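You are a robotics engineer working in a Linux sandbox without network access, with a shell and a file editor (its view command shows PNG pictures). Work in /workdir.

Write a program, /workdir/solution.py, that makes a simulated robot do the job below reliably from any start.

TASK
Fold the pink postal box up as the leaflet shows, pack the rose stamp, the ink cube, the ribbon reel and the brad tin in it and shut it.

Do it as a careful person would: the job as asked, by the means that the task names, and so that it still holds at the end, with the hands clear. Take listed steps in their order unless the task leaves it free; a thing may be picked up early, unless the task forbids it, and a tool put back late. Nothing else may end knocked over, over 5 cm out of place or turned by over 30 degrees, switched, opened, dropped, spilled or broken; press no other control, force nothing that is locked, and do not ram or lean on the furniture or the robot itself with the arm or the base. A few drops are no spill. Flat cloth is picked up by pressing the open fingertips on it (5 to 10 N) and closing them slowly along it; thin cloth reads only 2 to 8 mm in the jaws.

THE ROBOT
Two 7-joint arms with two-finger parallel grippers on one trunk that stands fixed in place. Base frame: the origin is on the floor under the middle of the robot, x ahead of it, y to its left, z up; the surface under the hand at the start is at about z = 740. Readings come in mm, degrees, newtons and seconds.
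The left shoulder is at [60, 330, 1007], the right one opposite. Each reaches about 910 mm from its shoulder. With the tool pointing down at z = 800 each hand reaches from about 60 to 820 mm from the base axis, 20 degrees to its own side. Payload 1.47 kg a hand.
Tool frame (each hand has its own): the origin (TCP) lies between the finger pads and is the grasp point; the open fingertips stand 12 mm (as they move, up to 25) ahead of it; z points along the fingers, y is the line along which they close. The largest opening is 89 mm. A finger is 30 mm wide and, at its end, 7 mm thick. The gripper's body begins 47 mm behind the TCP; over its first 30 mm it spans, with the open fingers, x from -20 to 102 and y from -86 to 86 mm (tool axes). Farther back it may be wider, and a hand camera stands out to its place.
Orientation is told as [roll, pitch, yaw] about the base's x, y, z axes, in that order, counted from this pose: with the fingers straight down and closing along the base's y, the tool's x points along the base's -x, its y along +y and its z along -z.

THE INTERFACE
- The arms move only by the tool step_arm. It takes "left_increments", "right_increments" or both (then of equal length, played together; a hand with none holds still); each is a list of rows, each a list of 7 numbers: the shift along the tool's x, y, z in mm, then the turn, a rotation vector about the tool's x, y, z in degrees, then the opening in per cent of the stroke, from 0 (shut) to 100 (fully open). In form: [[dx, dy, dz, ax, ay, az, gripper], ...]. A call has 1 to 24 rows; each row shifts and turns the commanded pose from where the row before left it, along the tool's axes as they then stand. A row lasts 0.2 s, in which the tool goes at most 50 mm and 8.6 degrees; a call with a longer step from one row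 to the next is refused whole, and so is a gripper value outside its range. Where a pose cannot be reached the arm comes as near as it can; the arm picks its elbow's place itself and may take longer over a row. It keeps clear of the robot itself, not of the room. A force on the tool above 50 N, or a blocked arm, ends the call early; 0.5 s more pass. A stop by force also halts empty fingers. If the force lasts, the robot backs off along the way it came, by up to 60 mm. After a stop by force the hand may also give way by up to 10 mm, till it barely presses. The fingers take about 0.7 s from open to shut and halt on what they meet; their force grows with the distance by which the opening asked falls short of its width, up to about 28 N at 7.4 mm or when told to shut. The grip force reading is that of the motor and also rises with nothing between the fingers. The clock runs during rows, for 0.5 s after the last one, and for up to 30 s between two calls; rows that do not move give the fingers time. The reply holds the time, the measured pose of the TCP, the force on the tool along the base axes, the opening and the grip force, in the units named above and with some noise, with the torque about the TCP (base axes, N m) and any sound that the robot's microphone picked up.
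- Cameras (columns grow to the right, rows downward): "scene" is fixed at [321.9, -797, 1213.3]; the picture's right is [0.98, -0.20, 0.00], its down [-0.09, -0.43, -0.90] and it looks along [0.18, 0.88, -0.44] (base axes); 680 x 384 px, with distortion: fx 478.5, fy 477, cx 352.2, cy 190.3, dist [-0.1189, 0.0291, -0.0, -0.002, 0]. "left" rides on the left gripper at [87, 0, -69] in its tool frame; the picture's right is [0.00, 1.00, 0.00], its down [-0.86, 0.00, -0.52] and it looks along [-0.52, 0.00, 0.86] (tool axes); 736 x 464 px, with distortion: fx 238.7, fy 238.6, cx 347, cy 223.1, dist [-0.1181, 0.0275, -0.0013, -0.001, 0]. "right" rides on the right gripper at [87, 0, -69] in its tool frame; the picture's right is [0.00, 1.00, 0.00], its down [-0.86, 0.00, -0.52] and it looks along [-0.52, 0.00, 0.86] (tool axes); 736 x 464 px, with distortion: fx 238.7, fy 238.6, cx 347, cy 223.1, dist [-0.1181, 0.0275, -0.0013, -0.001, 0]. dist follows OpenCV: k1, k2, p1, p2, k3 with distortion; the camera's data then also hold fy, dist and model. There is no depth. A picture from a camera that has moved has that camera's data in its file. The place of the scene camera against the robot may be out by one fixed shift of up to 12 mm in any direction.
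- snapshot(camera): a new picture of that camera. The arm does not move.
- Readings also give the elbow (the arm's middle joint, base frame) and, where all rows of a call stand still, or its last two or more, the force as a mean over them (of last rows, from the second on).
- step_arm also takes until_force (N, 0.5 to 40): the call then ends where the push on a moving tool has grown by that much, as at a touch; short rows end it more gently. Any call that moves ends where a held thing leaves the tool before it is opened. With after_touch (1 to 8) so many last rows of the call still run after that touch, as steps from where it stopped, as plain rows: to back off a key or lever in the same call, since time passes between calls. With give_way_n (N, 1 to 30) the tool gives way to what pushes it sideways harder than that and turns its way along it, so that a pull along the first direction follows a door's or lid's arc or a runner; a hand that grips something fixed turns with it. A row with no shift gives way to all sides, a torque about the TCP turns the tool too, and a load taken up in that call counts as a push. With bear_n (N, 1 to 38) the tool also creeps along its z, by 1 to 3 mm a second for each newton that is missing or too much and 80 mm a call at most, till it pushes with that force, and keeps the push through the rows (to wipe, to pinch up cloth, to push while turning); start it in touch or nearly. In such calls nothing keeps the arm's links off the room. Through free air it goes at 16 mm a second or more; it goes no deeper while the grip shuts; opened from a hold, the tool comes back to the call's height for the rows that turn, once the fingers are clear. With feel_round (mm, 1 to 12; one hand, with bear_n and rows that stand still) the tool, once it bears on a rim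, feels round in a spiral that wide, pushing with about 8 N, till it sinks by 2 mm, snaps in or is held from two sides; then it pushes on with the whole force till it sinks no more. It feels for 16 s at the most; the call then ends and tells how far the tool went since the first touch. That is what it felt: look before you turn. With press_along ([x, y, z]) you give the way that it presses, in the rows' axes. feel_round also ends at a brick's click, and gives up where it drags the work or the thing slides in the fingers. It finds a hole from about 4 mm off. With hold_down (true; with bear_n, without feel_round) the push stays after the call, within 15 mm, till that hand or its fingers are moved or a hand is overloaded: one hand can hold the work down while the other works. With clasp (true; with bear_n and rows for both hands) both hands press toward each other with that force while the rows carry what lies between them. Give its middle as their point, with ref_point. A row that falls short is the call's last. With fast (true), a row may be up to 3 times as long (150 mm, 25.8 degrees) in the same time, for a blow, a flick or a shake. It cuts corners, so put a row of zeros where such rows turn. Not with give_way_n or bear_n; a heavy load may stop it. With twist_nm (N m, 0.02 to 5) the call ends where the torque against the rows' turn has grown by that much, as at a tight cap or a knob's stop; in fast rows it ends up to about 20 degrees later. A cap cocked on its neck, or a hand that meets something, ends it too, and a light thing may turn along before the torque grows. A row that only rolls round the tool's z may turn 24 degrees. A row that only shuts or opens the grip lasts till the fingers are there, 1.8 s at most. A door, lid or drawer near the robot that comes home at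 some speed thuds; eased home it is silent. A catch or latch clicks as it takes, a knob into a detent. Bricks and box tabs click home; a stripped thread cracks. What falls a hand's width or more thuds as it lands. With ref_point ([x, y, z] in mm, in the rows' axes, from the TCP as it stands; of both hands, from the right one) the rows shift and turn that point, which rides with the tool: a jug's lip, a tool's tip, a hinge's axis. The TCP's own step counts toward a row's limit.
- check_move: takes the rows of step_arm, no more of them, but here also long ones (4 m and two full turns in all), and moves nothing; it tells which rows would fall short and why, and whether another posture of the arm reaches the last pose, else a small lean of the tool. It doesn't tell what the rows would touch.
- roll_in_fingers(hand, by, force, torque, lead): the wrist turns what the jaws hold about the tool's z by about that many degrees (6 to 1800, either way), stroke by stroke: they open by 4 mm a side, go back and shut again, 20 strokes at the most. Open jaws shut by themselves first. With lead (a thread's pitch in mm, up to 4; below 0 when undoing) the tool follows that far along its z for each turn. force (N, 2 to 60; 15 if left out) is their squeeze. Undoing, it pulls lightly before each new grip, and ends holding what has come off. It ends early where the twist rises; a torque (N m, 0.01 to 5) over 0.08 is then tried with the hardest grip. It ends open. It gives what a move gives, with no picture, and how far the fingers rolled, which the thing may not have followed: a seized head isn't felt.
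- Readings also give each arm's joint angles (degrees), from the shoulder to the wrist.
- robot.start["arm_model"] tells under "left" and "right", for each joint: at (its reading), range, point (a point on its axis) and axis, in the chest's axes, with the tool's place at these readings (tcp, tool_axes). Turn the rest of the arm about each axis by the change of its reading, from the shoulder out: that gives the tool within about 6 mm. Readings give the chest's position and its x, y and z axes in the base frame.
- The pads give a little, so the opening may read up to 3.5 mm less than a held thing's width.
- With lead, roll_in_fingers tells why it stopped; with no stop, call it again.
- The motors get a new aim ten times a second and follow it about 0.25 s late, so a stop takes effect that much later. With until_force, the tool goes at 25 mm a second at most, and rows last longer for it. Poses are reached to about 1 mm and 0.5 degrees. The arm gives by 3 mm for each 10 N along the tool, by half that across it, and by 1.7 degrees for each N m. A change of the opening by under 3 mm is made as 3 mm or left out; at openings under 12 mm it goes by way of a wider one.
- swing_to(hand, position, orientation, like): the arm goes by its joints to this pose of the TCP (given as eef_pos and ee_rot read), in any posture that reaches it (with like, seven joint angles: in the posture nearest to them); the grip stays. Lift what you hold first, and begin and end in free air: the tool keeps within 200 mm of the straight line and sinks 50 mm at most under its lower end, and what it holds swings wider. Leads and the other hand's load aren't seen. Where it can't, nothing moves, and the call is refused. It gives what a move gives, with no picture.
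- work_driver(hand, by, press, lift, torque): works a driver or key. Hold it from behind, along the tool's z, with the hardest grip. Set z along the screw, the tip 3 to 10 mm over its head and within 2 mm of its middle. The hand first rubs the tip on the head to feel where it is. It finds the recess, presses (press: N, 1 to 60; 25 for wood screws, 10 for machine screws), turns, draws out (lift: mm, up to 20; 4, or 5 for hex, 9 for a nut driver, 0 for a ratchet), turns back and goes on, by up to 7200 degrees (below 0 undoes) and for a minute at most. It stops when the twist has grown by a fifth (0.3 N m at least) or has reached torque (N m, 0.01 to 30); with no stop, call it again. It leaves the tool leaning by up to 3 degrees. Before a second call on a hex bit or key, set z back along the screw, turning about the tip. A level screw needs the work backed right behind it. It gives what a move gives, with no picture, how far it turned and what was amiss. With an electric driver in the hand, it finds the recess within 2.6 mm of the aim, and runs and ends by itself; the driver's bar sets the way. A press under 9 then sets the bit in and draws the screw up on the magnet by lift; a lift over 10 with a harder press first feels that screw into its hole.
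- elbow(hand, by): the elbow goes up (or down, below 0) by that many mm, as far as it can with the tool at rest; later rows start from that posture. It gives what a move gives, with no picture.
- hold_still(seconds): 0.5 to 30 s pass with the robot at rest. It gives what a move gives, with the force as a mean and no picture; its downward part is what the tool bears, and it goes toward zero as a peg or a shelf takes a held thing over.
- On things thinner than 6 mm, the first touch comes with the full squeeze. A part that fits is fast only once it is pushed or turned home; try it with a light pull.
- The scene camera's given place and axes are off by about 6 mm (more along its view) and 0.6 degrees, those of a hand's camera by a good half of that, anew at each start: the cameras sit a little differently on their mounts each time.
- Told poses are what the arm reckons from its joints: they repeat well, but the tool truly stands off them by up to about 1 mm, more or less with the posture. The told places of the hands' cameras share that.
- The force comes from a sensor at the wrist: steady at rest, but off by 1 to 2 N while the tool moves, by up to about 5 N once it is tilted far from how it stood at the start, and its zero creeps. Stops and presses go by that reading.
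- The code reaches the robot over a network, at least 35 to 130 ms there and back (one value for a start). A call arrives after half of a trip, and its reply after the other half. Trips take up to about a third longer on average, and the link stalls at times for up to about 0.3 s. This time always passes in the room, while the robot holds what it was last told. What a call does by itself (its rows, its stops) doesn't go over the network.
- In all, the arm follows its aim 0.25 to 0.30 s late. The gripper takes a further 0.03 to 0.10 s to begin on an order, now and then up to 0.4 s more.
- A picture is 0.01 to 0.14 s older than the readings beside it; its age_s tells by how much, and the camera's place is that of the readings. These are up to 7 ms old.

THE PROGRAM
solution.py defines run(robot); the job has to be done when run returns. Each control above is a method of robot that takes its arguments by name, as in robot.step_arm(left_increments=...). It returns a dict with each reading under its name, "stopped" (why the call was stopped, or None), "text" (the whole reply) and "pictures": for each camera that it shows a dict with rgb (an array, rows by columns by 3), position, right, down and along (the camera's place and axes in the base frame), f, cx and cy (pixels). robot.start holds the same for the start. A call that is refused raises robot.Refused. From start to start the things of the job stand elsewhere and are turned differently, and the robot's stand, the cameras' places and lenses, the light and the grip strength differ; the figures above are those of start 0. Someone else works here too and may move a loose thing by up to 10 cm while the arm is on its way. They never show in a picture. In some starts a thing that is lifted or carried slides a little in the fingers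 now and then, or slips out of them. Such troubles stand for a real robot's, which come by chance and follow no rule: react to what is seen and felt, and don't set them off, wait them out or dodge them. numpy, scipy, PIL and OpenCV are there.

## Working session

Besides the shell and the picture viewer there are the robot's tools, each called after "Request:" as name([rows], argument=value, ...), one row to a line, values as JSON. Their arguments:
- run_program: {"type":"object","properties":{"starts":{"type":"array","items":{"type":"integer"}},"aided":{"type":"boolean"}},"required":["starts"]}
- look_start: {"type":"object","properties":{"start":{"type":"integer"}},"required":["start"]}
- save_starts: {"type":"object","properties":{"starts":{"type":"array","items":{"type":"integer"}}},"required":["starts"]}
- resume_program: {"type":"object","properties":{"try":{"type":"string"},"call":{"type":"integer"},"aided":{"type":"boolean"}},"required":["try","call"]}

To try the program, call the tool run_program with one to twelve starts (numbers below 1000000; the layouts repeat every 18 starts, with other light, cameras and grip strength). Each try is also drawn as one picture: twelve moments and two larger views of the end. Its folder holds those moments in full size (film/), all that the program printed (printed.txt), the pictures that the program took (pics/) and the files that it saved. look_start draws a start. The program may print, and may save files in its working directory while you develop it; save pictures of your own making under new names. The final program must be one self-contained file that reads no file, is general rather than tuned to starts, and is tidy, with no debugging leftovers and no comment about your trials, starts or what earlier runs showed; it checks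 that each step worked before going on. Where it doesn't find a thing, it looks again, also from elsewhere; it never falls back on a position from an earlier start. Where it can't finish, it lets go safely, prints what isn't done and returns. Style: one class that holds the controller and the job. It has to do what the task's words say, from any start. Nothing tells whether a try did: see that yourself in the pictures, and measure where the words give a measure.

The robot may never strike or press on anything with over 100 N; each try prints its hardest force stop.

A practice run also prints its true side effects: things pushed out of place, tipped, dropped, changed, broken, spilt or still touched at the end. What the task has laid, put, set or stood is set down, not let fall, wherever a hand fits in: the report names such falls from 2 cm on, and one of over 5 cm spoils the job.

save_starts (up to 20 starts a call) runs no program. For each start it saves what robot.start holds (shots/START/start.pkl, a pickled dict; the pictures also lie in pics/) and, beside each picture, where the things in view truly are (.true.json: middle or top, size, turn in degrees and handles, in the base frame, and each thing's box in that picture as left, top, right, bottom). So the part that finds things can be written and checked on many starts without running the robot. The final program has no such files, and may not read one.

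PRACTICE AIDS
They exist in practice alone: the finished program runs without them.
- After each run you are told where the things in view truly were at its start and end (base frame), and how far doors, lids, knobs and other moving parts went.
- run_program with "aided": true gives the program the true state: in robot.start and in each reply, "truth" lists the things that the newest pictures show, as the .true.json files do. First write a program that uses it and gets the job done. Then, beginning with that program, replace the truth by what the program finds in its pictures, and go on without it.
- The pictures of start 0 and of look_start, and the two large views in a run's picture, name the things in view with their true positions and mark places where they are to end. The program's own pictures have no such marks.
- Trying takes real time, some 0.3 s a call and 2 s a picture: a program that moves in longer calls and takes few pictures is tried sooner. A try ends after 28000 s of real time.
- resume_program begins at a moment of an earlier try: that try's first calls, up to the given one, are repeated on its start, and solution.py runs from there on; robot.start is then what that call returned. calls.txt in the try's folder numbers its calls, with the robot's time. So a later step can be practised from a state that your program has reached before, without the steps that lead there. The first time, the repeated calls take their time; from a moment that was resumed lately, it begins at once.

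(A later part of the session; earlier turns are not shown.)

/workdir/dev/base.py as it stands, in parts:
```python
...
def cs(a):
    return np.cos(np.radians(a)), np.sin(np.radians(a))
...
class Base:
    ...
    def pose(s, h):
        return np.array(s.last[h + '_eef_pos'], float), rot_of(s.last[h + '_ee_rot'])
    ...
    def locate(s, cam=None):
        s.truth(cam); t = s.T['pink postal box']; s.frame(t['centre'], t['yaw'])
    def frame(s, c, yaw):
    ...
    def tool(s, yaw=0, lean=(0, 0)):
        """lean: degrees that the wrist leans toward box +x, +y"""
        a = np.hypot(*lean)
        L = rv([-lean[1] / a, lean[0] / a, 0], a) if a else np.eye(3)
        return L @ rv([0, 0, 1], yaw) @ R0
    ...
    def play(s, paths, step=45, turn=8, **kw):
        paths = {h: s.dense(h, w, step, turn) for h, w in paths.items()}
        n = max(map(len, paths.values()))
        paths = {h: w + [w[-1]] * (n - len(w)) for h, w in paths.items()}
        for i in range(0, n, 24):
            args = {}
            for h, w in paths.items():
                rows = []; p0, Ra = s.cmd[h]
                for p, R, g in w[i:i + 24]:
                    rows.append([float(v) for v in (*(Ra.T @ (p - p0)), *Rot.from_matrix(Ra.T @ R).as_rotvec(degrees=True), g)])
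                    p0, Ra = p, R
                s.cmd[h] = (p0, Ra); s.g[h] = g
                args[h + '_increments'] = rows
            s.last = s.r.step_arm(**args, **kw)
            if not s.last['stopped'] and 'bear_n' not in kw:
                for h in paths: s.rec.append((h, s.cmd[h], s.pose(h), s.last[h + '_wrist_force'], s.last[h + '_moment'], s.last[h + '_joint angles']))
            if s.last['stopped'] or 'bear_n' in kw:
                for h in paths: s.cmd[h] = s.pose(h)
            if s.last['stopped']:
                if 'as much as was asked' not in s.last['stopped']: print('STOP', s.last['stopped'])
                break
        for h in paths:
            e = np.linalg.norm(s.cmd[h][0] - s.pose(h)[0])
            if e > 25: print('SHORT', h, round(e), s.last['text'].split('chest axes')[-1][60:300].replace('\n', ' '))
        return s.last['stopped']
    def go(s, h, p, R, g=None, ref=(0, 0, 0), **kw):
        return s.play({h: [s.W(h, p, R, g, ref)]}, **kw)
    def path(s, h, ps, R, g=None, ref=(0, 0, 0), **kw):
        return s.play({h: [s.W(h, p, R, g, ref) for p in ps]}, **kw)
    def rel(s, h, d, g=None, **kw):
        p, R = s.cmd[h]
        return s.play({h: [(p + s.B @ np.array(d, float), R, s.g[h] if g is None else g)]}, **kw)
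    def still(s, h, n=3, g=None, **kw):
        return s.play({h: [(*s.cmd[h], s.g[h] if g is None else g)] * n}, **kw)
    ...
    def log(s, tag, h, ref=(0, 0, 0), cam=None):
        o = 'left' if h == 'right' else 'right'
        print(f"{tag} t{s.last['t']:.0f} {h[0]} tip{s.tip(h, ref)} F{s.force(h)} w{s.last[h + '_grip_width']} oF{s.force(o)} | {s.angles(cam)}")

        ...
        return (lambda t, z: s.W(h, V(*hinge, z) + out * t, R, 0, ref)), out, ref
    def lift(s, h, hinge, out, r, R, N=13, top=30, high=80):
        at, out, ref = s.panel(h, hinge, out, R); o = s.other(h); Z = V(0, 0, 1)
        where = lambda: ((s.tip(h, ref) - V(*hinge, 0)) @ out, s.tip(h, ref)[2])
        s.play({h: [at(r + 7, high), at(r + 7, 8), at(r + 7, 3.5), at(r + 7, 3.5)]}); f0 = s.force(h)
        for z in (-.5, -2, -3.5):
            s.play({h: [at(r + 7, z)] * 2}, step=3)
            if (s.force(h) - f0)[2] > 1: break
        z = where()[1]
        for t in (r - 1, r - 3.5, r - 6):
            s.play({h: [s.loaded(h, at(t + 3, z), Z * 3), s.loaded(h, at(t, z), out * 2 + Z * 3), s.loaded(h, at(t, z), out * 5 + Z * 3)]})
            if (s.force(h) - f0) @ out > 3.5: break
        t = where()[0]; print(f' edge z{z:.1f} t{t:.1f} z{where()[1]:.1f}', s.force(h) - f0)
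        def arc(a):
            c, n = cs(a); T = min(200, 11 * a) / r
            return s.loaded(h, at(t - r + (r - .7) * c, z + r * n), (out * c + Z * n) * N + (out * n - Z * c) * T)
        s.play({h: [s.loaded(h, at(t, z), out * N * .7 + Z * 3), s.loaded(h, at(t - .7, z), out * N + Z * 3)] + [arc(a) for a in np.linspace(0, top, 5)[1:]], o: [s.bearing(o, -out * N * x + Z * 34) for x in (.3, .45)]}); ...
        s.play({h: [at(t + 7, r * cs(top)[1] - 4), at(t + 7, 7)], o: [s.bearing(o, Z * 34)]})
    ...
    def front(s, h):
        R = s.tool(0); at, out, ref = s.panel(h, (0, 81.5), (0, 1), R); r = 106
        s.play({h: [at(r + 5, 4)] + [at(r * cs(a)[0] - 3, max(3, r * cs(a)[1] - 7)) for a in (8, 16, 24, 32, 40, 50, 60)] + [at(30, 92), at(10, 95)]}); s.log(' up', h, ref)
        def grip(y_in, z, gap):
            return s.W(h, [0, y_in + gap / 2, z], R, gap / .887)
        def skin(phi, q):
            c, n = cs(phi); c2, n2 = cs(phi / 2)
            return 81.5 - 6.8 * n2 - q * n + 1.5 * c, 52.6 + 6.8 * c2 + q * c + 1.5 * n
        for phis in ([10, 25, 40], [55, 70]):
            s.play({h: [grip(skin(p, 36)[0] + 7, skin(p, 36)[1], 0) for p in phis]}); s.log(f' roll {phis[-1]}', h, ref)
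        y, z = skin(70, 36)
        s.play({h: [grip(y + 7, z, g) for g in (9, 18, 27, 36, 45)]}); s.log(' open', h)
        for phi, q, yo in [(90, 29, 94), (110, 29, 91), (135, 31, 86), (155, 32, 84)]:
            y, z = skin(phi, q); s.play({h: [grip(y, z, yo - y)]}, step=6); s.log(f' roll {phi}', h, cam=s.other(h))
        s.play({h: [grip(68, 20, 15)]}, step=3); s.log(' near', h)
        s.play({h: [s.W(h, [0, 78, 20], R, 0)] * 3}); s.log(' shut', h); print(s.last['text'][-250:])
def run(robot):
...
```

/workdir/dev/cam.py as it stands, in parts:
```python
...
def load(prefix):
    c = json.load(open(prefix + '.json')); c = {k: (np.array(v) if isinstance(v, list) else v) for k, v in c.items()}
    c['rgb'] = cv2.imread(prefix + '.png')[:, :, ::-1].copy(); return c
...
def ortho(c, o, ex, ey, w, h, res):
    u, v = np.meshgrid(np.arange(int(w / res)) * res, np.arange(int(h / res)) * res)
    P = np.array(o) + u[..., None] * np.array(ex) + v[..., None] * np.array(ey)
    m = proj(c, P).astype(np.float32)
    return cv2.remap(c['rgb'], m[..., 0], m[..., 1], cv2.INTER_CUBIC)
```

```bash
cd /workdir && cut -c1-200 runs/026_start0/printed.txt | head -36; echo; cut -c1-200 runs/026_start5/printed.txt | head -42; cat runs/026_start0/calls.txt | cut -c1-160 | sed -n 30,56p
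```

```text
hold t8 l tip[-1.1 24.8  5. ] F[ 0.5 -2.4 32.2] w0.0 oF[-0.3 -0.   0.2] |  box 439,-5,741 -164 t0
 edge z-0.1 t49.1 z-0.2 [-6.  -0.   2.7]
 lift t16 r tip[-123.3  -36.3   24.5] F[-10.5  -1.3   1. ] w0.0 oF[ 6.2 -1.5 33.3] | rs=30 box 439,-4,741 -164 t0
 half t19 r tip[-116.6  -42.5   32.2] F[-6.3  0.9  0.4] w0.0 oF[ 0.8 -0.9 32.5] | rs=45 box 439,-4,741 -164 t0
 held t28 r tip[-50.3 -41.5  29. ] F[-0.1 -0.4  7.5] w0.0 oF[ 0.7 -0.7 32.7] | rbe=-5 rfe=-5 rs=137 box 439,-4,741 -164 t0
SIDE t30 r tip[-124.6  -42.8   75.7] F[ 0.4  0.2 -0.1] w0.0 oF[ 0.6 -0.3 33. ] | rbe=-1 rfe=-1 rs=68 box 439,-4,741 -164 t0
 edge z-0.3 t50.1 z-0.2 [ 9.1 -0.1  2.5]
 lift t38 r tip[122.8 -37.3  23.1] F[14.  -1.9  2.6] w0.0 oF[-6.6  1.6 35.8] | ls=28 rbe=-1 rfe=-1 rs=68 box 438,-5,741 -164 t0
 half t41 r tip[114.2 -43.5  34.5] F[5.5 0.2 0.4] w0.0 oF[-0.9 -0.7 33.3] | ls=49 rbe=-1 rfe=-1 rs=68 box 438,-5,741 -164 t0
 held t50 r tip[ 51.3 -42.   29.8] F[-2.5 -0.2  8.7] w0.0 oF[-0.7 -0.9 32.8] | lbe=-3 lfe=-3 ls=136 rbe=-1 rfe=-1 rs=68 box 438,-5,741 -164 t0
SIDE t52 r tip[122.8 -42.5  73.3] F[ 0.1 -0.  -0.1] w0.0 oF[-0.8 -0.8 33.2] | lbe=-1 lfe=-1 ls=80 rbe=-1 rfe=-1 rs=68 box 438,-5,741 -164 t0
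 held t64 r tip[ 52.5 -53.1  18.2] F[-0.4  0.1  0.1] w0.0 oF[-0.8 -0.7 33.1] | lbe=152 lfe=-1 ls=74 rbe=-1 rfe=-1 rs=68 box 438,-5,741 -164 t0
EAR t66 r tip[  60.  -112.1   79.9] F[ 0.2 -0.2  0. ] w0.0 oF[-0.7 -0.9 32.8] | lbe=88 lfe=-1 ls=74 rfe=-1 rs=68 box 438,-5,741 -164 t0
 held t75 r tip[-53.8 -53.5  19.1] F[ 0.2 -0.6 -0.1] w0.0 oF[-0.5  0.8 33.5] | lbe=88 lfe=-1 ls=74 rbe=152 rfe=-1 rs=76 box 438,-5,741 -164 t0
EAR t77 r tip[ -61.2 -111.8   79. ] F[ 0.4 -0.4 -0.2] w0.0 oF[-0.5  1.  33.8] | lbe=88 lfe=-1 ls=74 rbe=88 rfe=-1 rs=76 box 438,-5,741 -164 t0
hold t82 r tip[ -0.5 -40.9   4.7] F[ 0.4  1.2 30.8] w0.0 oF[1.1 0.8 2.2] | lbe=88 lfe=-1 ls=74 rbe=88 rfe=-1 rs=76 box 438,-5,741 -164 t0
 held t92 l tip[55.  50.5 35.5] F[-0.3  0.9  0.6] w0.0 oF[ 0.5  1.5 30.6] | lbe=88 lfe=148 ls=72 rbe=88 rs=76 box 438,-5,741 -164 t0
EAR t96 l tip[117.3  56.3  97.4] F[-0.2  0.4  0.1] w0.0 oF[ 0.2  1.2 31.1] | lbe=88 lfe=85 ls=72 rbe=88 rs=76 box 438,-5,741 -164 t0
 held t105 l tip[-48.2  50.7  32.6] F[0.4 0.3 0.6] w0.0 oF[ 0.2  1.3 31.3] | lbe=88 lfe=85 ls=72 rbe=88 rfe=145 rs=75 box 438,-5,741 -164 t0
EAR t108 l tip[-112.3   58.1   92.2] F[0.4 0.2 0.8] w0.0 oF[ 0.2  0.7 31.2] | lbe=88 lfe=85 ls=72 rbe=88 rfe=83 rs=80 box 438,-5,741 -164 t0
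 edge z9.2 t93.9 z21.8 [-0.1  0.1  0.3]
 lift t119 l tip[  3.4 157.9  66. ] F[-0.2 -0.   0.1] w0.0 oF[ 0.5 -1.3 33.2] | lbe=88 lfe=85 ls=72 rbe=88 rfe=83 rs=80 box 438,-5,741 -164 t0
FRONT t120 l tip[  5.  185.9  18.9] F[-0.2 -0.  -0.1] w0.0 oF[ 1.4 -0.8 32.8] | lbe=88 lfe=85 ls=72 rbe=88 rfe=83 rs=80 box 438,-5,741 -164 t0
 up t123 l tip[  3.   89.1 109.2] F[-0.   0.2  0.1] w0.0 oF[ 1.6 -0.3 32.7] | lbe=88 lfe=85 ls=72 rbe=88 rfe=83 rs=80 box 438,-5,741 -164 t0
 roll 40 t124 l tip[  2.2  54.5 102.6] F[-0.3  0.2  0.3] w0.0 oF[ 1.6 -0.5 32.9] | lbe=88 lfe=85 ls=72 rbe=88 rfe=83 rs=80 box 438,-5,741 -164 t0
 roll 70 t125 l tip[ 2.9 41.4 86.9] F[-0.2  0.4  0.6] w0.0 oF[ 1.  -1.2 32.9] | lbe=88 lfe=85 ls=72 rbe=88 rfe=83 rs=80 box 438,-5,741 -164 t0
 open t127 l tip[ 2.1 70.5 86.4] F[-0.2 -0.1  0.3] w45.6 oF[ 0.6 -1.1 33.5] | lbe=88 lfe=85 ls=72 rbe=88 rfe=83 rs=80 box 438,-5,741 -164 t0
 roll 90 t128 l tip[ 2.9 68.2 72.9] F[-0.3 -0.1  0.4] w45.6 oF[ 0.9 -1.  33. ] | lbe=87 lfe=85 ls=72 rbe=88 rfe=83 rs=80 box 438,-5,741 -164 t0
 roll 110 t129 l tip[ 3.3 66.8 62.7] F[0.1 0.3 0.5] w42.5 oF[ 0.6 -0.8 33.2] | lbe=87 lfe=85 ls=72 rbe=88 rfe=83 rs=80 box 438,-5,741 -164 t0
 roll 135 t130 l tip[ 3.4 66.  49.1] F[-0.2  0.2  0.5] w33.5 oF[ 1.  -0.7 33.3] | lbe=87 lfe=85 ls=72 rbe=88 rfe=83 rs=80 box 438,-5,741 -164 t0
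 roll 155 t131 l tip[ 3.5 68.1 39.9] F[-0.2  0.1  0.9] w24.5 oF[ 0.8 -1.2 33.3] | lbe=87 lfe=85 ls=72 rbe=88 rfe=83 rs=80 box 438,-5,741 -164 t0
 near t132 l tip[ 3.2 71.5 34.6] F[0.  0.1 0.4] w15.5 oF[ 0.5 -1.  33.3] | lbe=87 lfe=85 ls=72 rbe=88 rfe=83 rs=80 box 438,-5,741 -164 t0
 shut t134 l tip[ 3.6 74.3 34.1] F[-0.4  0.2  0.5] w0.0 oF[ 1.1 -1.  33. ] | lbe=87 lfe=85 ls=72 rbe=88 rfe=83 rs=80 box 438,-5,741 -164 t0
7, 63.6, 66.2, 130.5, -35.6, 27.8, -160.8]
right_elbow: [273.0, -505.9, 1118.2]
left joints allow a turn about the tool's z of: [30.0, -350.0]

hold t9 l tip[-0.4 25.   4.8] F[ 1.8 -3.3 30.4] w0.0 oF[-0.  -0.1  0. ] |  box 453,8,741 -178 t0
 edge z-0.1 t49.5 z-0.0 [-8.1 -0.3  5. ]
 lift t17 r tip[-123.6  -36.    24.4] F[-10.7   0.4   1. ] w0.0 oF[ 6.8 -1.1 30.8] | rs=29 box 453,8,741 -178 t0
 half t20 r tip[-117.   -42.9   31.8] F[-7.  -0.1  1. ] w0.0 oF[-0.1 -0.4 33.5] | rs=44 box 453,8,741 -178 t0
 held t29 r tip[-50.2 -40.8  29.2] F[ 0.5 -0.6  7.9] w0.0 oF[ 0.2 -0.4 33.4] | rbe=-5 rfe=-5 rs=137 box 453,8,741 -178 t0
SIDE t31 r tip[-124.3  -42.5   74.4] F[ 0.   0.  -0.3] w0.0 oF[ 0.1 -0.2 33.8] | rbe=-1 rfe=-1 rs=80 box 453,8,741 -178 t0
 edge z0.2 t50.6 z0.2 [7.6 0.2 2.9]
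 lift t40 r tip[115.5 -34.   18.5] F[ 0.1 -0.2  0. ] w0.0 oF[-5.   0.4 35.3] | rbe=-1 rfe=-1 rs=80 box 453,8,741 -178 t0
 half t43 r tip[111.7 -41.8  32.7] F[ 0.3 -0.2  0.1] w0.0 oF[-0.9 -0.3 33.9] | rbe=-1 rfe=-1 rs=80 box 453,8,741 -178 t0
 edge z0.1 t50.3 z0.1 [ 5.1 -1.4  4.9]
 lift t49 r tip[124.3 -35.8  23. ] F[14.  -0.4  2.3] w0.0 oF[-4.6  0.7 33.8] | ls=27 rbe=-1 rfe=-1 rs=80 box 453,8,741 -178 t0
 half t52 r tip[115.2 -42.8  34.3] F[5.5 0.5 0.4] w0.0 oF[-0.7 -0.6 33.6] | ls=49 rbe=-1 rfe=-1 rs=80 box 452,8,741 -178 t0
 held t61 r tip[ 52.1 -41.2  29.6] F[-2.  -0.8  9. ] w0.0 oF[-0.6 -0.2 33.6] | lbe=-4 lfe=-4 ls=137 rbe=-1 rfe=-1 rs=80 box 453,8,741 -178 t0
SIDE t63 r tip[123.5 -42.3  74.3] F[ 0.1  0.1 -0.1] w0.0 oF[-0.6  0.  33.8] | lbe=-1 lfe=-1 ls=80 rbe=-1 rfe=-1 rs=80 box 453,8,741 -178 t0
 held t74 r tip[ 53.  -52.6  18.4] F[-0.5 -0.3  0.5] w0.0 oF[-0.6  0.  33.8] | lbe=152 lfe=-1 ls=74 rbe=-1 rfe=-1 rs=80 box 453,8,741 -178 t0
EAR t75 r tip[  59.8 -111.    79.6] F[ 0.1 -0.2 -0.2] w0.0 oF[-0.4 -0.1 33.5] | lbe=88 lfe=-1 ls=74 rfe=-1 rs=80 box 453,8,741 -178 t0
 held t84 r tip[-53.6 -53.   18.3] F[ 0.8 -0.2  0.4] w0.0 oF[-0.4  0.1 33.7] | lbe=88 lfe=-1 ls=74 rbe=153 rfe=-1 rs=76 box 453,9,741 -178 t0
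EAR t86 r tip[ -60.8 -111.3   79.3] F[0.1 0.1 0.4] w0.0 oF[-0.6  0.1 33.6] | lbe=88 lfe=-1 ls=74 rbe=88 rfe=-1 rs=76 box 453,9,741 -178 t0
hold t94 r tip[ -0.1 -40.7   5.1] F[ 1.1  2.3 31.1] w0.0 oF[2.  3.  0.4] | lbe=88 lfe=-1 ls=74 rbe=88 rfe=-1 rs=76 box 453,9,741 -178 t0
 held t105 l tip[53.5 49.8 36.2] F[ 0.2  0.7 -0.3] w0.0 oF[ 1.   0.8 31.6] | lbe=88 lfe=148 ls=73 rbe=88 rfe=-1 rs=76 box 453,8,741 -178 t0
EAR t108 l tip[115.7  56.3  97.7] F[ 0.5  0.4 -0.7] w0.0 oF[ 1.   0.9 31.3] | lbe=88 lfe=85 ls=73 rbe=88 rs=76 box 453,8,741 -178 t0
 held t117 l tip[-49.6  50.9  34.4] F[ 0.9  0.9 -0.6] w0.0 oF[ 0.9  0.5 31.6] | lbe=88 lfe=85 ls=73 rbe=88 rfe=145 rs=75 box 453,8,741 -178 t0
EAR t120 l tip[-113.8   57.4   93.3] F[ 0.3  0.6 -0.8] w0.0 oF[-0.2 -0.8 31.8] | lbe=88 lfe=85 ls=73 rbe=88 rfe=84 rs=81 box 453,8,741 -178 t0
 edge z10.4 t93.4 z24.5 [-0.  -0.1  0. ]
 lift t132 l tip[  2.4 156.3  68.4] F[0.  0.3 0. ] w0.0 oF[-0.8 -2.2 32.7] | lbe=88 lfe=85 ls=73 rbe=88 rfe=84 rs=80 box 453,8,741 -178 t0
FRONT t133 l tip[  4.2 183.8  21.4] F[ 0.2 -0.3  0.5] w0.0 oF[-0.  -0.4 34.3] | lbe=88 lfe=85 ls=73 rbe=88 rfe=84 rs=80 box 453,8,741 -178 t0
 up t136 l tip[  1.3  88.6 110.7] F[0.1 0.3 0.1] w0.0 oF[ 0.4 -0.1 33.8] | lbe=88 lfe=85 ls=73 rbe=88 rfe=84 rs=80 box 453,8,741 -178 t0
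 roll 40 t138 l tip[  0.8  55.  103.8] F[0.1 0.1 0.2] w0.0 oF[ 0.2 -0.1 34. ] | lbe=88 lfe=85 ls=73 rbe=88 rfe=84 rs=80 box 453,8,741 -178 t0
 roll 70 t139 l tip[ 0.8 40.4 87.9] F[0.1 0.3 0.2] w0.0 oF[ 0.2 -0.1 33.9] | lbe=88 lfe=85 ls=73 rbe=88 rfe=84 rs=80 box 453,8,741 -178 t0
 open t140 l tip[ 0.9 70.3 87.3] F[-0.  -0.1 -0.1] w45.6 oF[ 0.4 -0.2 33.8] | lbe=88 lfe=85 ls=73 rbe=88 rfe=84 rs=80 box 453,8,741 -178 t0
 roll 90 t142 l tip[ 1.6 67.7 74.6] F[ 0.1 -0.   0.2] w45.6 oF[ 0.3 -0.  33.8] | lbe=88 lfe=85 ls=73 rbe=88 rfe=84 rs=80 box 453,8,741 -178 t0
 roll 110 t143 l tip[ 1.4 66.2 64.3] F[ 0.3 -0.   0.2] w42.3 oF[ 0.3 -0.3 34. ] | lbe=88 lfe=85 ls=73 rbe=88 rfe=84 rs=80 box 453,8,741 -178 t0
 roll 135 t144 l tip[ 1.3 65.6 50.4] F[0.2 0.1 0.3] w33.6 oF[ 0.3 -0.1 33.7] | lbe=88 lfe=85 ls=73 rbe=88 rfe=84 rs=80 box 453,8,741 -178 t0
 roll 155 t145 l tip[ 1.9 68.  41.7] F[ 0.2 -0.1  0.1] w24.4 oF[ 0.7  0.2 33.4] | lbe=88 lfe=85 ls=73 rbe=88 rfe=84 rs=80 box 453,8,741 -178 t0
 near t147 l tip[ 2.3 71.6 36. ] F[-0.1  0.3  0.2] w14.3 oF[ 0.3 -0.3 34. ] | lbe=88 lfe=85 ls=73 rbe=88 rfe=84 rs=80 box 453,8,741 -178 t0
 shut t148 l tip[ 1.6 74.1 36.8] F[ 0.1 -0.   0.2] w0.0 oF[ 0.3 -0.2 33.9] | lbe=88 lfe=85 ls=73 rbe=88 rfe=84 rs=80 box 453,8,741 -178 t0
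 -61.7, -117.6, 135.0, -50.6, 13.8, -136.4]
right_elbow: [273.9, -501.0, 1124.0]
left joints allow a turn about the tool's z of: [70.0, -310.0]
chest position: [-0.5, 0.1, 1007.0]
chest axes: [[1.0, 0.0, 0.0005], [0.0, 1.0, 0.0], [-0.0005, 0.0, 1.0]]
END t150 l tip[  0.4  75.2 125.8] F[-0.1  0.1  0.1] w36.1 oF[ 0.3 -0.5 34.2] | lbe=88 lfe=85 ls=73 rbe=88 rfe=84 rs=80 box 453,8,741 -178 t0
30 63.9 s hold_still
31 65.7 s step_arm
32 70.3 s step_arm
33 74.8 s hold_still
34 76.6 s step_arm
35 78.4 s step_arm
36 79.7 s step_arm
37 80.9 s step_arm
38 81.7 s step_arm
39 82.5 s step_arm
40 83.7 s step_arm
41 87.7 s step_arm
42 92.3 s hold_still
43 95.6 s step_arm
44 100.1 s step_arm
45 104.7 s hold_still
46 107.9 s step_arm
47 110.2 s step_arm
48 111.4 s step_arm
49 112.4 s step_arm
50 113.4 s step_arm
51 114.6 s step_arm
52 115.8 s step_arm
53 117.0 s step_arm
54 118.8 s step_arm
55 120.0 s step_arm
56 120.0 s snapshot
```

```bash
cd /workdir && python3 - <<'EOF'
s = open('dev/base.py').read()
s = s.replace("""                for h in paths: s.cmd[h] = s.pose(h)
""", """                for h in (s.g if s.last['stopped'] else paths): s.cmd[h] = s.pose(h)
""")
s = s.replace("""print(s.last['text'][-250:])""", """print([l for l in s.last['text'].splitlines() if 'sound' in l or 'click' in l], list(s.last)[-6:])""")
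open('dev/base.py', 'w').write(s)
EOF
cp dev/e.py dev/e_ab.py
cat > dev/e.py <<'EOF'
def job(b, robot, F, K):
    R0_ = b.tool(0)
    b.locate('left')
    b.go(F, [-100, 130, 100], R0_)
    b.lift(F, (0, 81.5), (0, 1), 106, R0_, N=8, top=24)
    b.log('FRONT', F, cam='all'); b.locate()
    b.front(F)
    b.still(F, 2, g=40); b.rel(F, [0, 0, 90]); b.log('END', F, cam='all')
EOF
sed -i "s/        s.truth(cam); t = s.T\['pink postal box'\]/        s.truth(cam)\n        if 'pink postal box' not in s.T: s.truth('scene')\n        t = s.T['pink postal box']/" dev/base.py
cat dev/base.py dev/e.py > solution.py && python3 dev/mock.py 0
```

```text
mock ok 21 calls 26 s; last: END t26 l tip[ -0.   78.  110.1] F[ 4.1 -7.4  6. ] w35.48000
```

Request:
resume_program(try="026_start0", call=46, aided=true)

```text
start 0: the program ran to its end; ended at 134 s after 30 calls; force stops 0; side effects: kit box is still touched; picture: runs/027_start0/film.png
truly, at the start (base frame, mm): pink postal box middle [439.0, -4.0, 741.0], turned -164.0 degrees; rose stamp middle [595.0, 272.0, 750.0], turned 115.0 degrees; pink postal box inside top [440.0, -6.0, 743.0], turned -164.0 degrees; ink cube middle [636.0, 68.0, 750.0], turned -111.0 degrees; ribbon reel middle [673.0, -29.0, 750.0], turned 141.0 degrees; brad tin middle [655.0, -295.0, 750.0], turned -135.0 degrees; pink postal box back wall middle [469.0, -107.0, 741.0], turned to -0.0 degrees (shut 90.0, open 0.0); pink postal box right back ear middle [366.0, -137.0, 741.0], turned to 0.0 degrees (shut 90.0, open 0.0); pink postal box lid middle [498.0, -205.0, 741.0], turned to 0.0 degrees (shut 90.0, open 0.0); pink postal box right lid wing middle [406.0, -235.0, 741.0], turned to 0.0 degrees (shut 90.0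, open 0.0); pink postal box inner wall middle [393.0, 154.0, 741.0], turned to -0.0 degrees (shut 90.0, open 0.0); pink postal box left back ear middle [572.0, -77.0, 741.0], turned to 0.0 degrees (shut 90.0, open 0.0); pink postal box right side middle [336.0, -34.0, 741.0], turned to -0.0 degrees (shut 90.0, open 0.0); pink postal box wall top middle [401.0, 126.0, 741.0], turned to -0.0 degrees (shut 90.0, open 0.0); pink postal box left front ear middle [511.0, 129.0, 741.0], turned to -0.0 degrees (shut 90.0, open 0.0); pink postal box left lid wing middle [592.0, -181.0, 741.0], turned to 0.0 degrees (shut 90.0, open 0.0)
truly, at the end (base frame, mm): pink postal box middle [438.0, -5.0, 741.0], turned -164.0 degrees; rose stamp middle [595.0, 272.0, 750.0], turned 115.0 degrees; pink postal box inside top [438.0, -7.0, 743.0], turned -164.0 degrees; ink cube middle [636.0, 68.0, 750.0], turned -111.0 degrees; ribbon reel middle [673.0, -29.0, 750.0], turned 141.0 degrees; brad tin middle [655.0, -295.0, 750.0], turned -135.0 degrees; pink postal box back wall middle [467.0, -108.0, 742.0], turned to 0.4 degrees (shut 90.0, open 0.0); pink postal box right back ear middle [404.0, -97.0, 771.0], turned to 87.5 degrees (shut 90.0, open 0.0); pink postal box left back ear middle [519.0, -65.0, 774.0], turned to 87.4 degrees (shut 90.0, open 0.0); pink postal box right side middle [355.0, -28.0, 767.0], turned to 80.5 degrees (shut 90.0, open 0.0); pink postal box left side middle [524.0, 19.0, 766.0], turned to 71.9 degrees (shut 90.0, open 0.0); pink postal box right front ear middle [361.0, 58.0, 771.0], turned to 83.2 degrees (shut 90.0, open 0.0); pink postal box left front ear middle [476.0, 89.0, 775.0], turned to 85.2 degrees (shut 90.0, open 0.0); pink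 postal box front wall middle [409.0, 98.0, 742.0], turned to 0.6 degrees (shut 90.0, open 0.0); pink postal box wall top middle [401.0, 126.0, 742.0], turned to -0.6 degrees (shut 90.0, open 0.0); pink postal box lid middle [494.0, -207.0, 742.0], turned to -0.4 degrees (shut 90.0, open 0.0)
truly, parts that move: pink postal box back wall turns from 90 (shut) to 0 (open) degrees: -0 at the start, -0 to 0.4 on the way, 0.4 at the end; pink postal box right back ear turns from 90 (shut) to 0 (open) degrees: 0 at the start, -5.1 to 151.8 on the way, 87.5 at the end; pink postal box lid turns from 90 (shut) to 0 (open) degrees: 0 at the start, -0.4 to 0 on the way, -0.4 at the end; pink postal box right lid wing turns from 90 (shut) to 0 (open) degrees: 0 at the start, 0 to 0 on the way, 0 at the end; pink postal box inner wall turns from 90 (shut) to 0 (open) degrees: -0 at the start, -0.6 to 11.4 on the way, -0.6 at the end; pink postal box left back ear turns from 90 (shut) to 0 (open) degrees: 0 at the start, -3.2 to 152.4 on the way, 87.4 at the end; pink postal box right side turns from 90 (shut) to 0 (open) degrees: -0 at the start, -0 to 137.1 on the way, 80.5 at the end; pink postal box wall top turns from 90 (shut) to 0 (open) degrees: -0 at the start, -0.6 to 12.4 on the way, -0.6 at the end
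 edge z-0.3 t106.1 z-0.3 [-0.7  7.   4.5]
 lift t116 l tip[ -0.8 175.7  43.1] F[-0.8  5.2  1.3] w0.0 oF[ 0.6 -1.9 33.5] | fw=13 iw=11 lbe=88 lfe=85 ls=72 rbe=88 rfe=83 rs=80 wt=12 box 438,-5,741 -164 t0
FRONT t118 l tip[ -0.7 201.3   6.9] F[-0.2 -0.7  0.3] w0.0 oF[ 1.6  1.  32.6] | lbe=88 lfe=85 ls=72 rbe=88 rfe=83 rs=80 box 438,-5,741 -164 t0
 up t120 l tip[-0.1 91.5 95.4] F[ 0.1 -0.   0.4] w0.0 oF[-0.4 -0.2 33.4] | lbe=88 lfe=85 ls=72 rbe=88 rfe=83 rs=80 box 438,-5,741 -164 t0
 roll 40 t122 l tip[ 0.1 56.4 87.7] F[-0.1 -0.3  0.5] w0.0 oF[-0.  -0.8 33.2] | lbe=88 lfe=85 ls=72 rbe=88 rfe=83 rs=80 box 438,-5,741 -164 t0
 roll 70 t123 l tip[-0.5 44.  71.8] F[-0.2  0.3  0.1] w0.0 oF[-1.2 -1.1 34.2] | lbe=87 lfe=85 ls=72 rbe=88 rfe=83 rs=80 box 438,-5,741 -164 t0
 open t124 l tip[-1.  73.1 72.3] F[-0.3  0.2  0.1] w45.6 oF[-1.  -1.1 33.8] | lbe=87 lfe=85 ls=72 rbe=88 rfe=83 rs=80 box 438,-5,741 -164 t0
 roll 90 t126 l tip[ 0.1 70.2 58.7] F[-0.5  0.4  0.4] w45.6 oF[-0.8 -1.  33.6] | lbe=87 lfe=85 ls=72 rbe=88 rfe=83 rs=80 box 438,-5,741 -164 t0
 roll 110 t126 l tip[-0.3 69.2 48.5] F[-0.1  0.2  0.5] w42.5 oF[-0.4 -0.9 33.6] | lbe=87 lfe=85 ls=72 rbe=88 rfe=83 rs=80 box 438,-5,741 -164 t0
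 roll 135 t128 l tip[-0.3 68.9 34.8] F[-0.6  0.1  0.4] w33.5 oF[-0.5 -0.9 33.8] | lbe=87 lfe=85 ls=72 rbe=88 rfe=83 rs=80 box 438,-5,741 -164 t0
 roll 155 t129 l tip[-0.5 71.6 25.5] F[-0.3  0.2  0.2] w24.5 oF[-0.6 -0.8 33.8] | lbe=87 lfe=85 ls=72 rbe=88 rfe=83 rs=80 box 438,-5,741 -164 t0
 near t130 l tip[-0.3 75.3 20.5] F[-0.4  0.2  0.8] w14.3 oF[-0.8 -0.8 33.8] | lbe=87 lfe=85 ls=72 rbe=88 rfe=83 rs=80 box 438,-5,741 -164 t0
 shut t131 l tip[-0.6 77.  20.3] F[-0.2  0.1  0.7] w0.0 oF[-0.7 -0.7 33.7] | lbe=87 lfe=85 ls=72 rbe=88 rfe=83 rs=80 box 438,-5,741 -164 t0
[] ['right_elbow', "left joints allow a turn about the tool's z of", 'chest position', 'chest axes', 'truth', 'pictures']
END t134 l tip[ -0.5  77.4 110.7] F[-0.5  0.5  0.3] w36.0 oF[-0.6 -1.1 33.5] | lbe=87 lfe=85 ls=72 rbe=88 rfe=83 rs=80 box 438,-5,741 -164 t0
```

```bash
cd /workdir && ls runs/018_start0/pics runs/027_start0/pics runs/027_start0/film | head -70; cat runs/018_start0/pics/001*.true.json | head -c 1500
```

```text
runs/018_start0/pics:
000_left.json
000_left.png
000_right.json
000_right.png
000_scene.json
000_scene.png
002_left.json
002_left.png

runs/027_start0/film:
00_0s.png
01_11s.png
02_21s.png
03_34s.png
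04_50s.png
05_64s.png
06_82s.png
07_96s.png
08_111s.png
09_118s.png
10_131s.png
11_134s.png

runs/027_start0/pics:
064_left.json
064_left.png
074_left.json
074_left.png
075_right.json
075_right.png
076_scene.json
076_scene.png
083_right.json
083_right.png
085_right.json
085_right.png
087_right.json
087_right.png
089_right.json
089_right.png
095_left.json
095_left.png
096_right.json
096_right.png
097_scene.json
097_scene.pngcat: 'runs/018_start0/pics/001*.true.json': No such file or directory
```

View /workdir/runs/027_start0/film.png

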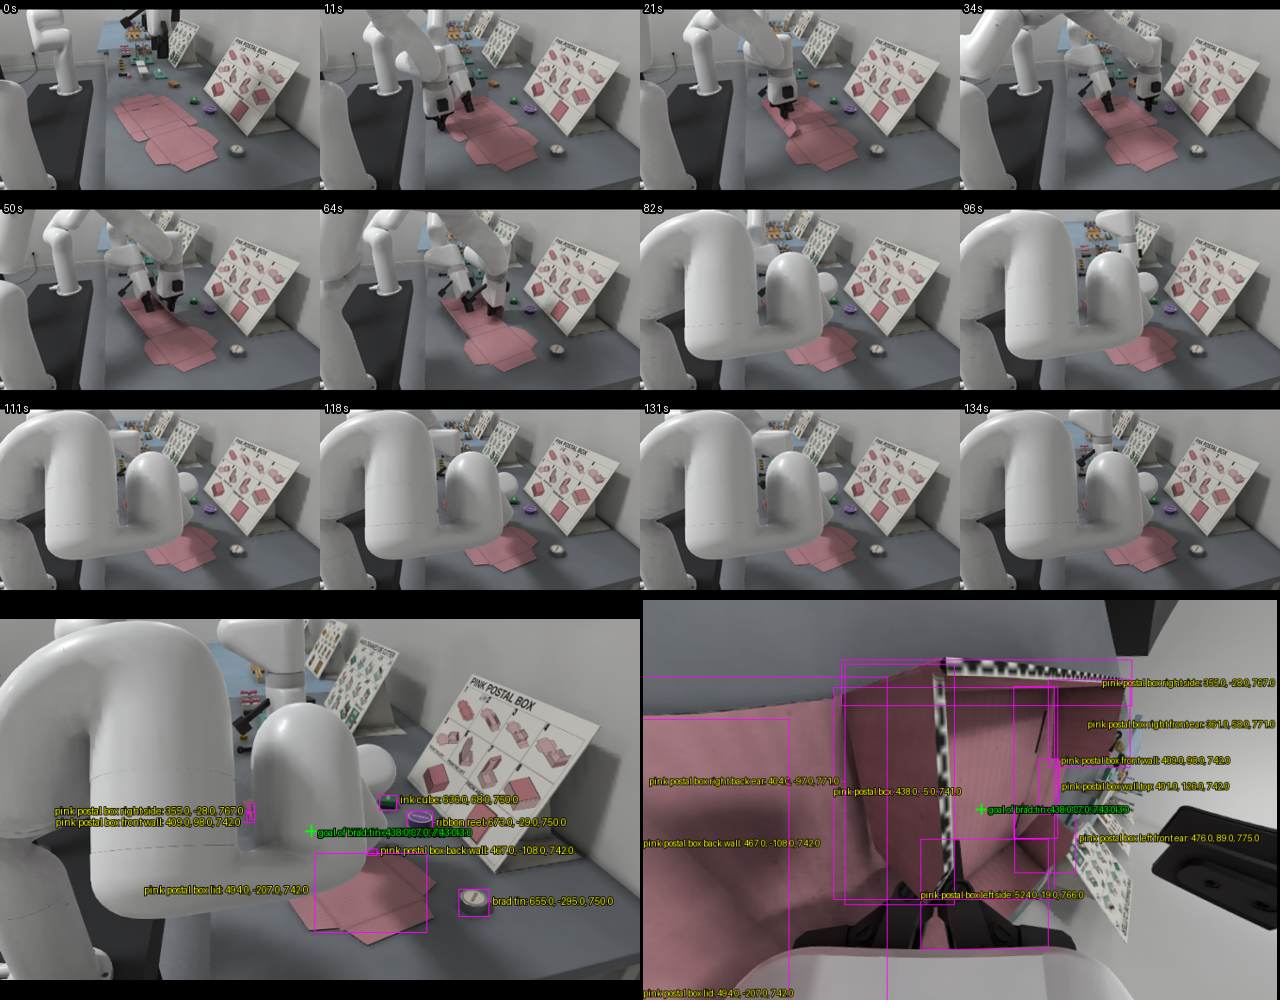

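```bash
cd /workdir && cat > /tmp/o.py <<'EOF'
import sys; sys.path.insert(0,'dev')
from cam import *
c = load('runs/018_start0/pics/002_left')
a = np.radians(16); ex = np.array([np.cos(a), np.sin(a), 0]); ey = np.array([-np.sin(a), np.cos(a), 0]); o = np.array([439, -4, 743.])
res=.35
im = ortho(c, o + ey*210 + ex*150, -ey, -ex, 420, 300, res)
for y in range(-200, 201, 20):
    u=int((210-y)/res); cv2.line(im,(u,0),(u,8),(255,255,0),1); cv2.putText(im,str(y),(u-12,20),0,.35,(255,255,0))
for x in range(-140, 141, 20):
    v=int((150-x)/res); cv2.line(im,(0,v),(8,v),(255,255,0),1); cv2.putText(im,str(x),(10,v+4),0,.35,(255,255,0))
cv2.imwrite('pics/flat0.png', im[:,:,::-1])
EOF
python3 /tmp/o.py
```

```text
(no output)
```

View /workdir/pics/flat0.png

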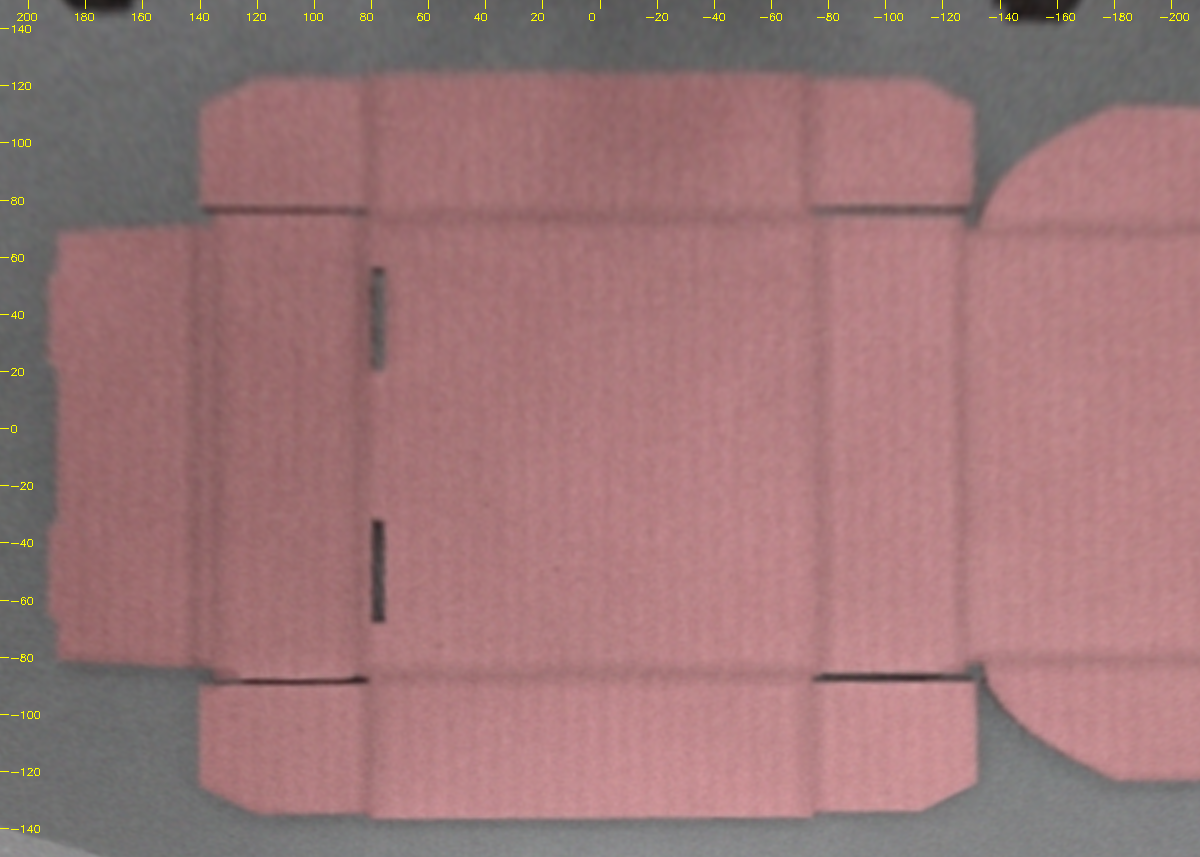

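View /workdir/runs/027_start0/pics/095_left.png

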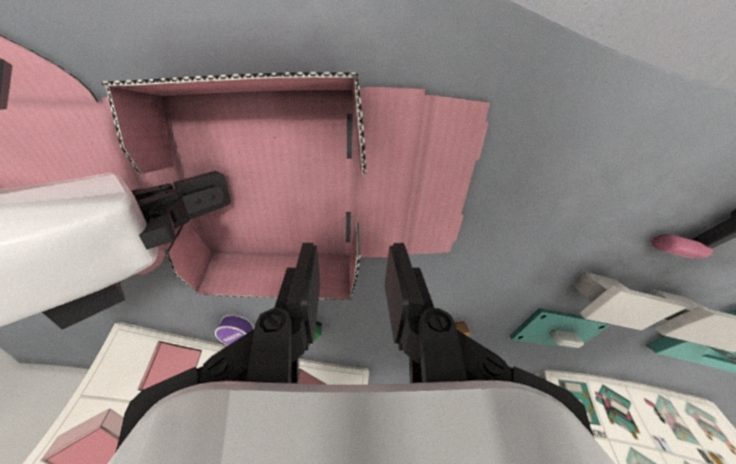

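```bash
cd /workdir && python3 - <<'EOF'
s = open('dev/base.py').read()
s = s.replace("def lift(s, h, hinge, out, r, R, N=13, top=30, high=80):", "def lift(s, h, hinge, out, r, R, N=13, top=30, high=80, k=11):")
s = s.replace("T = min(200, 11 * a) / r", "T = min(200, k * a) / r").replace("for a in np.linspace(0, top, 5)[1:]], o:", "for a in np.linspace(0, top, int(top / 7.5) + 1)[1:]], o:")
a = s.index("        s.play({h: [at(r + 5, 4)] + [at(r * cs(a)[0] - 3"); b = s.index("        def grip(")
s = s[:a] + """        for pts in ([(193, 3), (183, 4), (175, 12)], [(165, 26), (152, 42)], [(135, 56), (115, 68)], [(98, 78), (86, 88)]):
            s.play({h: [at(y - 81.5, z) for y, z in pts]}); s.log(' up', h, ref)
""" + s[b:]
open('dev/base.py', 'w').write(s)
EOF
cat > dev/e.py <<'EOF'
def job(b, robot, F, K):
    R0_ = b.tool(0)
    b.go(F, [-100, 130, 100], R0_); b.go(F, [0, 190, 80], R0_)
    b.locate('left')
    b.lift(F, (0, 136), (0, 1), 51.5, R0_, N=13, top=53, k=5.5)
    b.log('FRONT', F)
    b.front(F)
    b.still(F, 2, g=40); b.rel(F, [0, 0, 90]); b.log('END', F, cam='all')
EOF
cat dev/base.py dev/e.py > solution.py && python3 dev/mock.py 0
```

```text
mock ok 24 calls 27 s; last: END t27 l tip[ -0.   78.  110.1] F[7.4 4.1 6. ] w35.48000000
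```

Request:
resume_program(try="026_start0", call=46, aided=true)

```text
start 0: the program ran to its end; ended at 141 s after 31 calls; force stops 3, the hardest at 72 N; side effects: kit box is still touched; picture: runs/028_start0/film.png
truly, at the start (base frame, mm): pink postal box middle [439.0, -4.0, 741.0], turned -164.0 degrees; rose stamp middle [595.0, 272.0, 750.0], turned 115.0 degrees; pink postal box inside top [440.0, -6.0, 743.0], turned -164.0 degrees; ink cube middle [636.0, 68.0, 750.0], turned -111.0 degrees; ribbon reel middle [673.0, -29.0, 750.0], turned 141.0 degrees; brad tin middle [655.0, -295.0, 750.0], turned -135.0 degrees; pink postal box back wall middle [469.0, -107.0, 741.0], turned to -0.0 degrees (shut 90.0, open 0.0); pink postal box right back ear middle [366.0, -137.0, 741.0], turned to 0.0 degrees (shut 90.0, open 0.0); pink postal box lid middle [498.0, -205.0, 741.0], turned to 0.0 degrees (shut 90.0, open 0.0); pink postal box right lid wing middle [406.0, -235.0, 741.0], turned to 0.0 degrees (shut 90.0, open 0.0); pink postal box inner wall middle [393.0, 154.0, 741.0], turned to -0.0 degrees (shut 90.0, open 0.0); pink postal box left back ear middle [572.0, -77.0, 741.0], turned to 0.0 degrees (shut 90.0, open 0.0); pink postal box right side middle [336.0, -34.0, 741.0], turned to -0.0 degrees (shut 90.0, open 0.0); pink postal box wall top middle [401.0, 126.0, 741.0], turned to -0.0 degrees (shut 90.0, open 0.0); pink postal box left front ear middle [511.0, 129.0, 741.0], turned to -0.0 degrees (shut 90.0, open 0.0); pink postal box left lid wing middle [592.0, -181.0, 741.0], turned to 0.0 degrees (shut 90.0, open 0.0)
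truly, at the end (base frame, mm): pink postal box middle [447.0, -23.0, 741.0], turned -165.0 degrees; rose stamp middle [595.0, 272.0, 750.0], turned 115.0 degrees; pink postal box inside top [447.0, -25.0, 743.0], turned -165.0 degrees; ink cube middle [636.0, 68.0, 750.0], turned -111.0 degrees; ribbon reel middle [673.0, -29.0, 750.0], turned 141.0 degrees; brad tin middle [655.0, -295.0, 750.0], turned -135.0 degrees; pink postal box right back ear middle [412.0, -115.0, 772.0], turned to 87.1 degrees (shut 90.0, open 0.0); pink postal box back wall middle [475.0, -127.0, 741.0], turned to 0.0 degrees (shut 90.0, open 0.0); pink postal box left back ear middle [524.0, -85.0, 772.0], turned to 87.1 degrees (shut 90.0, open 0.0); pink postal box right side middle [364.0, -46.0, 767.0], turned to 80.0 degrees (shut 90.0, open 0.0); pink postal box left side middle [530.0, -1.0, 767.0], turned to 79.7 degrees (shut 90.0, open 0.0); pink postal box inner wall middle [419.0, 81.0, 813.0], turned to 41.7 degrees (shut 90.0, open 0.0); pink postal box wall top middle [417.0, 86.0, 785.0], turned to 11.9 degrees (shut 90.0, open 0.0); pink postal box left front ear middle [481.0, 69.0, 772.0], turned to 85.2 degrees (shut 90.0, open 0.0); pink postal box right front ear middle [370.0, 40.0, 772.0], turned to 83.3 degrees (shut 90.0, open 0.0); pink postal box front wall middle [422.0, 70.0, 762.0], turned to 53.0 degrees (shut 90.0, open 0.0)
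truly, parts that move: pink postal box back wall turns from 90 (shut) to 0 (open) degrees: -0 at the start, -0 to 0.4 on the way, 0 at the end; pink postal box right back ear turns from 90 (shut) to 0 (open) degrees: 0 at the start, 0 to 87.5 on the way, 87.1 at the end; pink postal box lid turns from 90 (shut) to 0 (open) degrees: 0 at the start, -0.3 to 0 on the way, -0.3 at the end; pink postal box right lid wing turns from 90 (shut) to 0 (open) degrees: 0 at the start, 0 to 0 on the way, 0 at the end; pink postal box inner wall turns from 90 (shut) to 0 (open) degrees: -0 at the start, -0 to 76.6 on the way, 41.7 at the end; pink postal box left back ear turns from 90 (shut) to 0 (open) degrees: 0 at the start, 0 to 87.5 on the way, 87.1 at the end; pink postal box right side turns from 90 (shut) to 0 (open) degrees: -0 at the start, -0 to 80.5 on the way, 80 at the end; pink postal box wall top turns from 90 (shut) to 0 (open) degrees: -0 at the start, -0 to 22 on the way, 11.9 at the end
9 -8.8 35.3] | fw=35 iw=60 lbe=87 lfe=85 ls=72 rbe=88 rfe=83 rs=80 wt=15 box 440,-10,741 -165 t0
 up t125 l tip[-0.1 85.5 88. ] F[-0.9  1.7  0.4] w0.0 oF[-3.2 -9.2 35.8] | fw=62 iw=47 lbe=87 lfe=85 ls=72 rbe=88 rfe=83 rs=80 wt=11 box 440,-10,741 -165 t0
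 roll 40 t126 l tip[-0.1 56.3 87.9] F[-0.3  1.5  1.8] w0.0 oF[-2.9 -8.8 35.3] | fw=73 iw=54 lbe=87 lfe=85 ls=72 rbe=88 rfe=86 rs=80 wt=12 box 440,-10,741 -165 t0
 roll 70 t127 l tip[ 0.3 42.6 73.6] F[-0.7  0.5  4.7] w0.0 oF[-2.3 -8.7 35.4] | fw=78 iw=67 lbe=87 lfe=88 ls=72 rbe=88 rfe=87 rs=80 wt=15 box 440,-10,741 -165 t0
 open t129 l tip[ 0.3 71.9 73.3] F[-0.4 -0.5  4.4] w45.0 oF[-2.4 -8.6 34.7] | fw=79 iw=68 lbe=87 lfe=89 ls=72 rbe=88 rfe=87 rs=79 wt=14 box 440,-10,741 -165 t0
 roll 90 t130 l tip[ 0.3 63.1 66.6] F[-2.7 -5.  15.2] w46.5 oF[-1.7 -8.  35.1] | fw=87 iw=71 lbe=87 lfe=101 ls=74 rbe=88 rfe=89 rs=79 wt=12 box 440,-9,741 -165 t0
 roll 110 t131 l tip[ 0.1 57.1 60.5] F[-3.9 -9.6 22.3] w45.9 oF[-1.4 -7.6 34.6] | fw=93 iw=74 lbe=87 lfe=110 ls=76 rbe=88 rfe=106 rs=79 wt=11 box 440,-9,741 -165 t0
SHORT left 26 , 1.0]]
 roll 135 t133 l tip[ 0.6 53.  55.9] F[-7.4 -5.3 42.4] w39.1 oF[-0.7 -7.3 33.7] | fw=95 iw=77 lbe=87 lfe=114 ls=79 rbe=88 rfe=121 rs=79 wt=13 box 440,-9,741 -165 t0
STOP stopped in row 2 (left hand): the force on the tool passed its limit at 58 N (the readings are from after the stop); the commanded pose is now the measured one
 roll 155 t134 l tip[ 1.6 53.8 56.8] F[-0.9  6.   9.9] w31.3 oF[-0.3 -1.1  2.7] | fw=94 iw=75 lbe=87 lfe=117 ls=79 rbe=87 rfe=120 rs=79 wt=14 box 442,-11,741 -165 t0
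STOP stopped in row 9 (left hand): the force on the tool passed its limit at 54 N (the readings are from after the stop); the commanded pose is now the measured one
 near t136 l tip[ 3.4 52.8 59.5] F[-0.9  1.8  5.5] w14.3 oF[-0.2 -0.9  1.2] | fw=94 iw=70 lbe=87 lfe=114 ls=79 rbe=87 rfe=116 rs=79 wt=17 box 445,-18,741 -165 t0
STOP stopped in row 3 (left hand): the force on the tool passed its limit at 72 N (the readings are from after the stop); the commanded pose is now the measured one
 shut t137 l tip[ 4.  55.6 60.8] F[-0.6  0.7  7. ] w0.0 oF[-0.6  0.2  2.6] | fw=93 iw=57 lbe=87 lfe=110 ls=80 rbe=87 rfe=110 rs=80 wt=22 box 445,-18,741 -165 t0
[] ['chest position', 'chest axes', 'stops so far', 'stopped in row 3 (left hand)', 'truth', 'pictures']
END t140 l tip[  3.7  53.9 148.2] F[-0.8 -0.1  0. ] w36.0 oF[0.2 0.  0.9] | fw=53 iw=42 lbe=87 lfe=85 ls=80 rbe=87 rfe=83 rs=80 wt=12 box 447,-23,741 -165 t0
```

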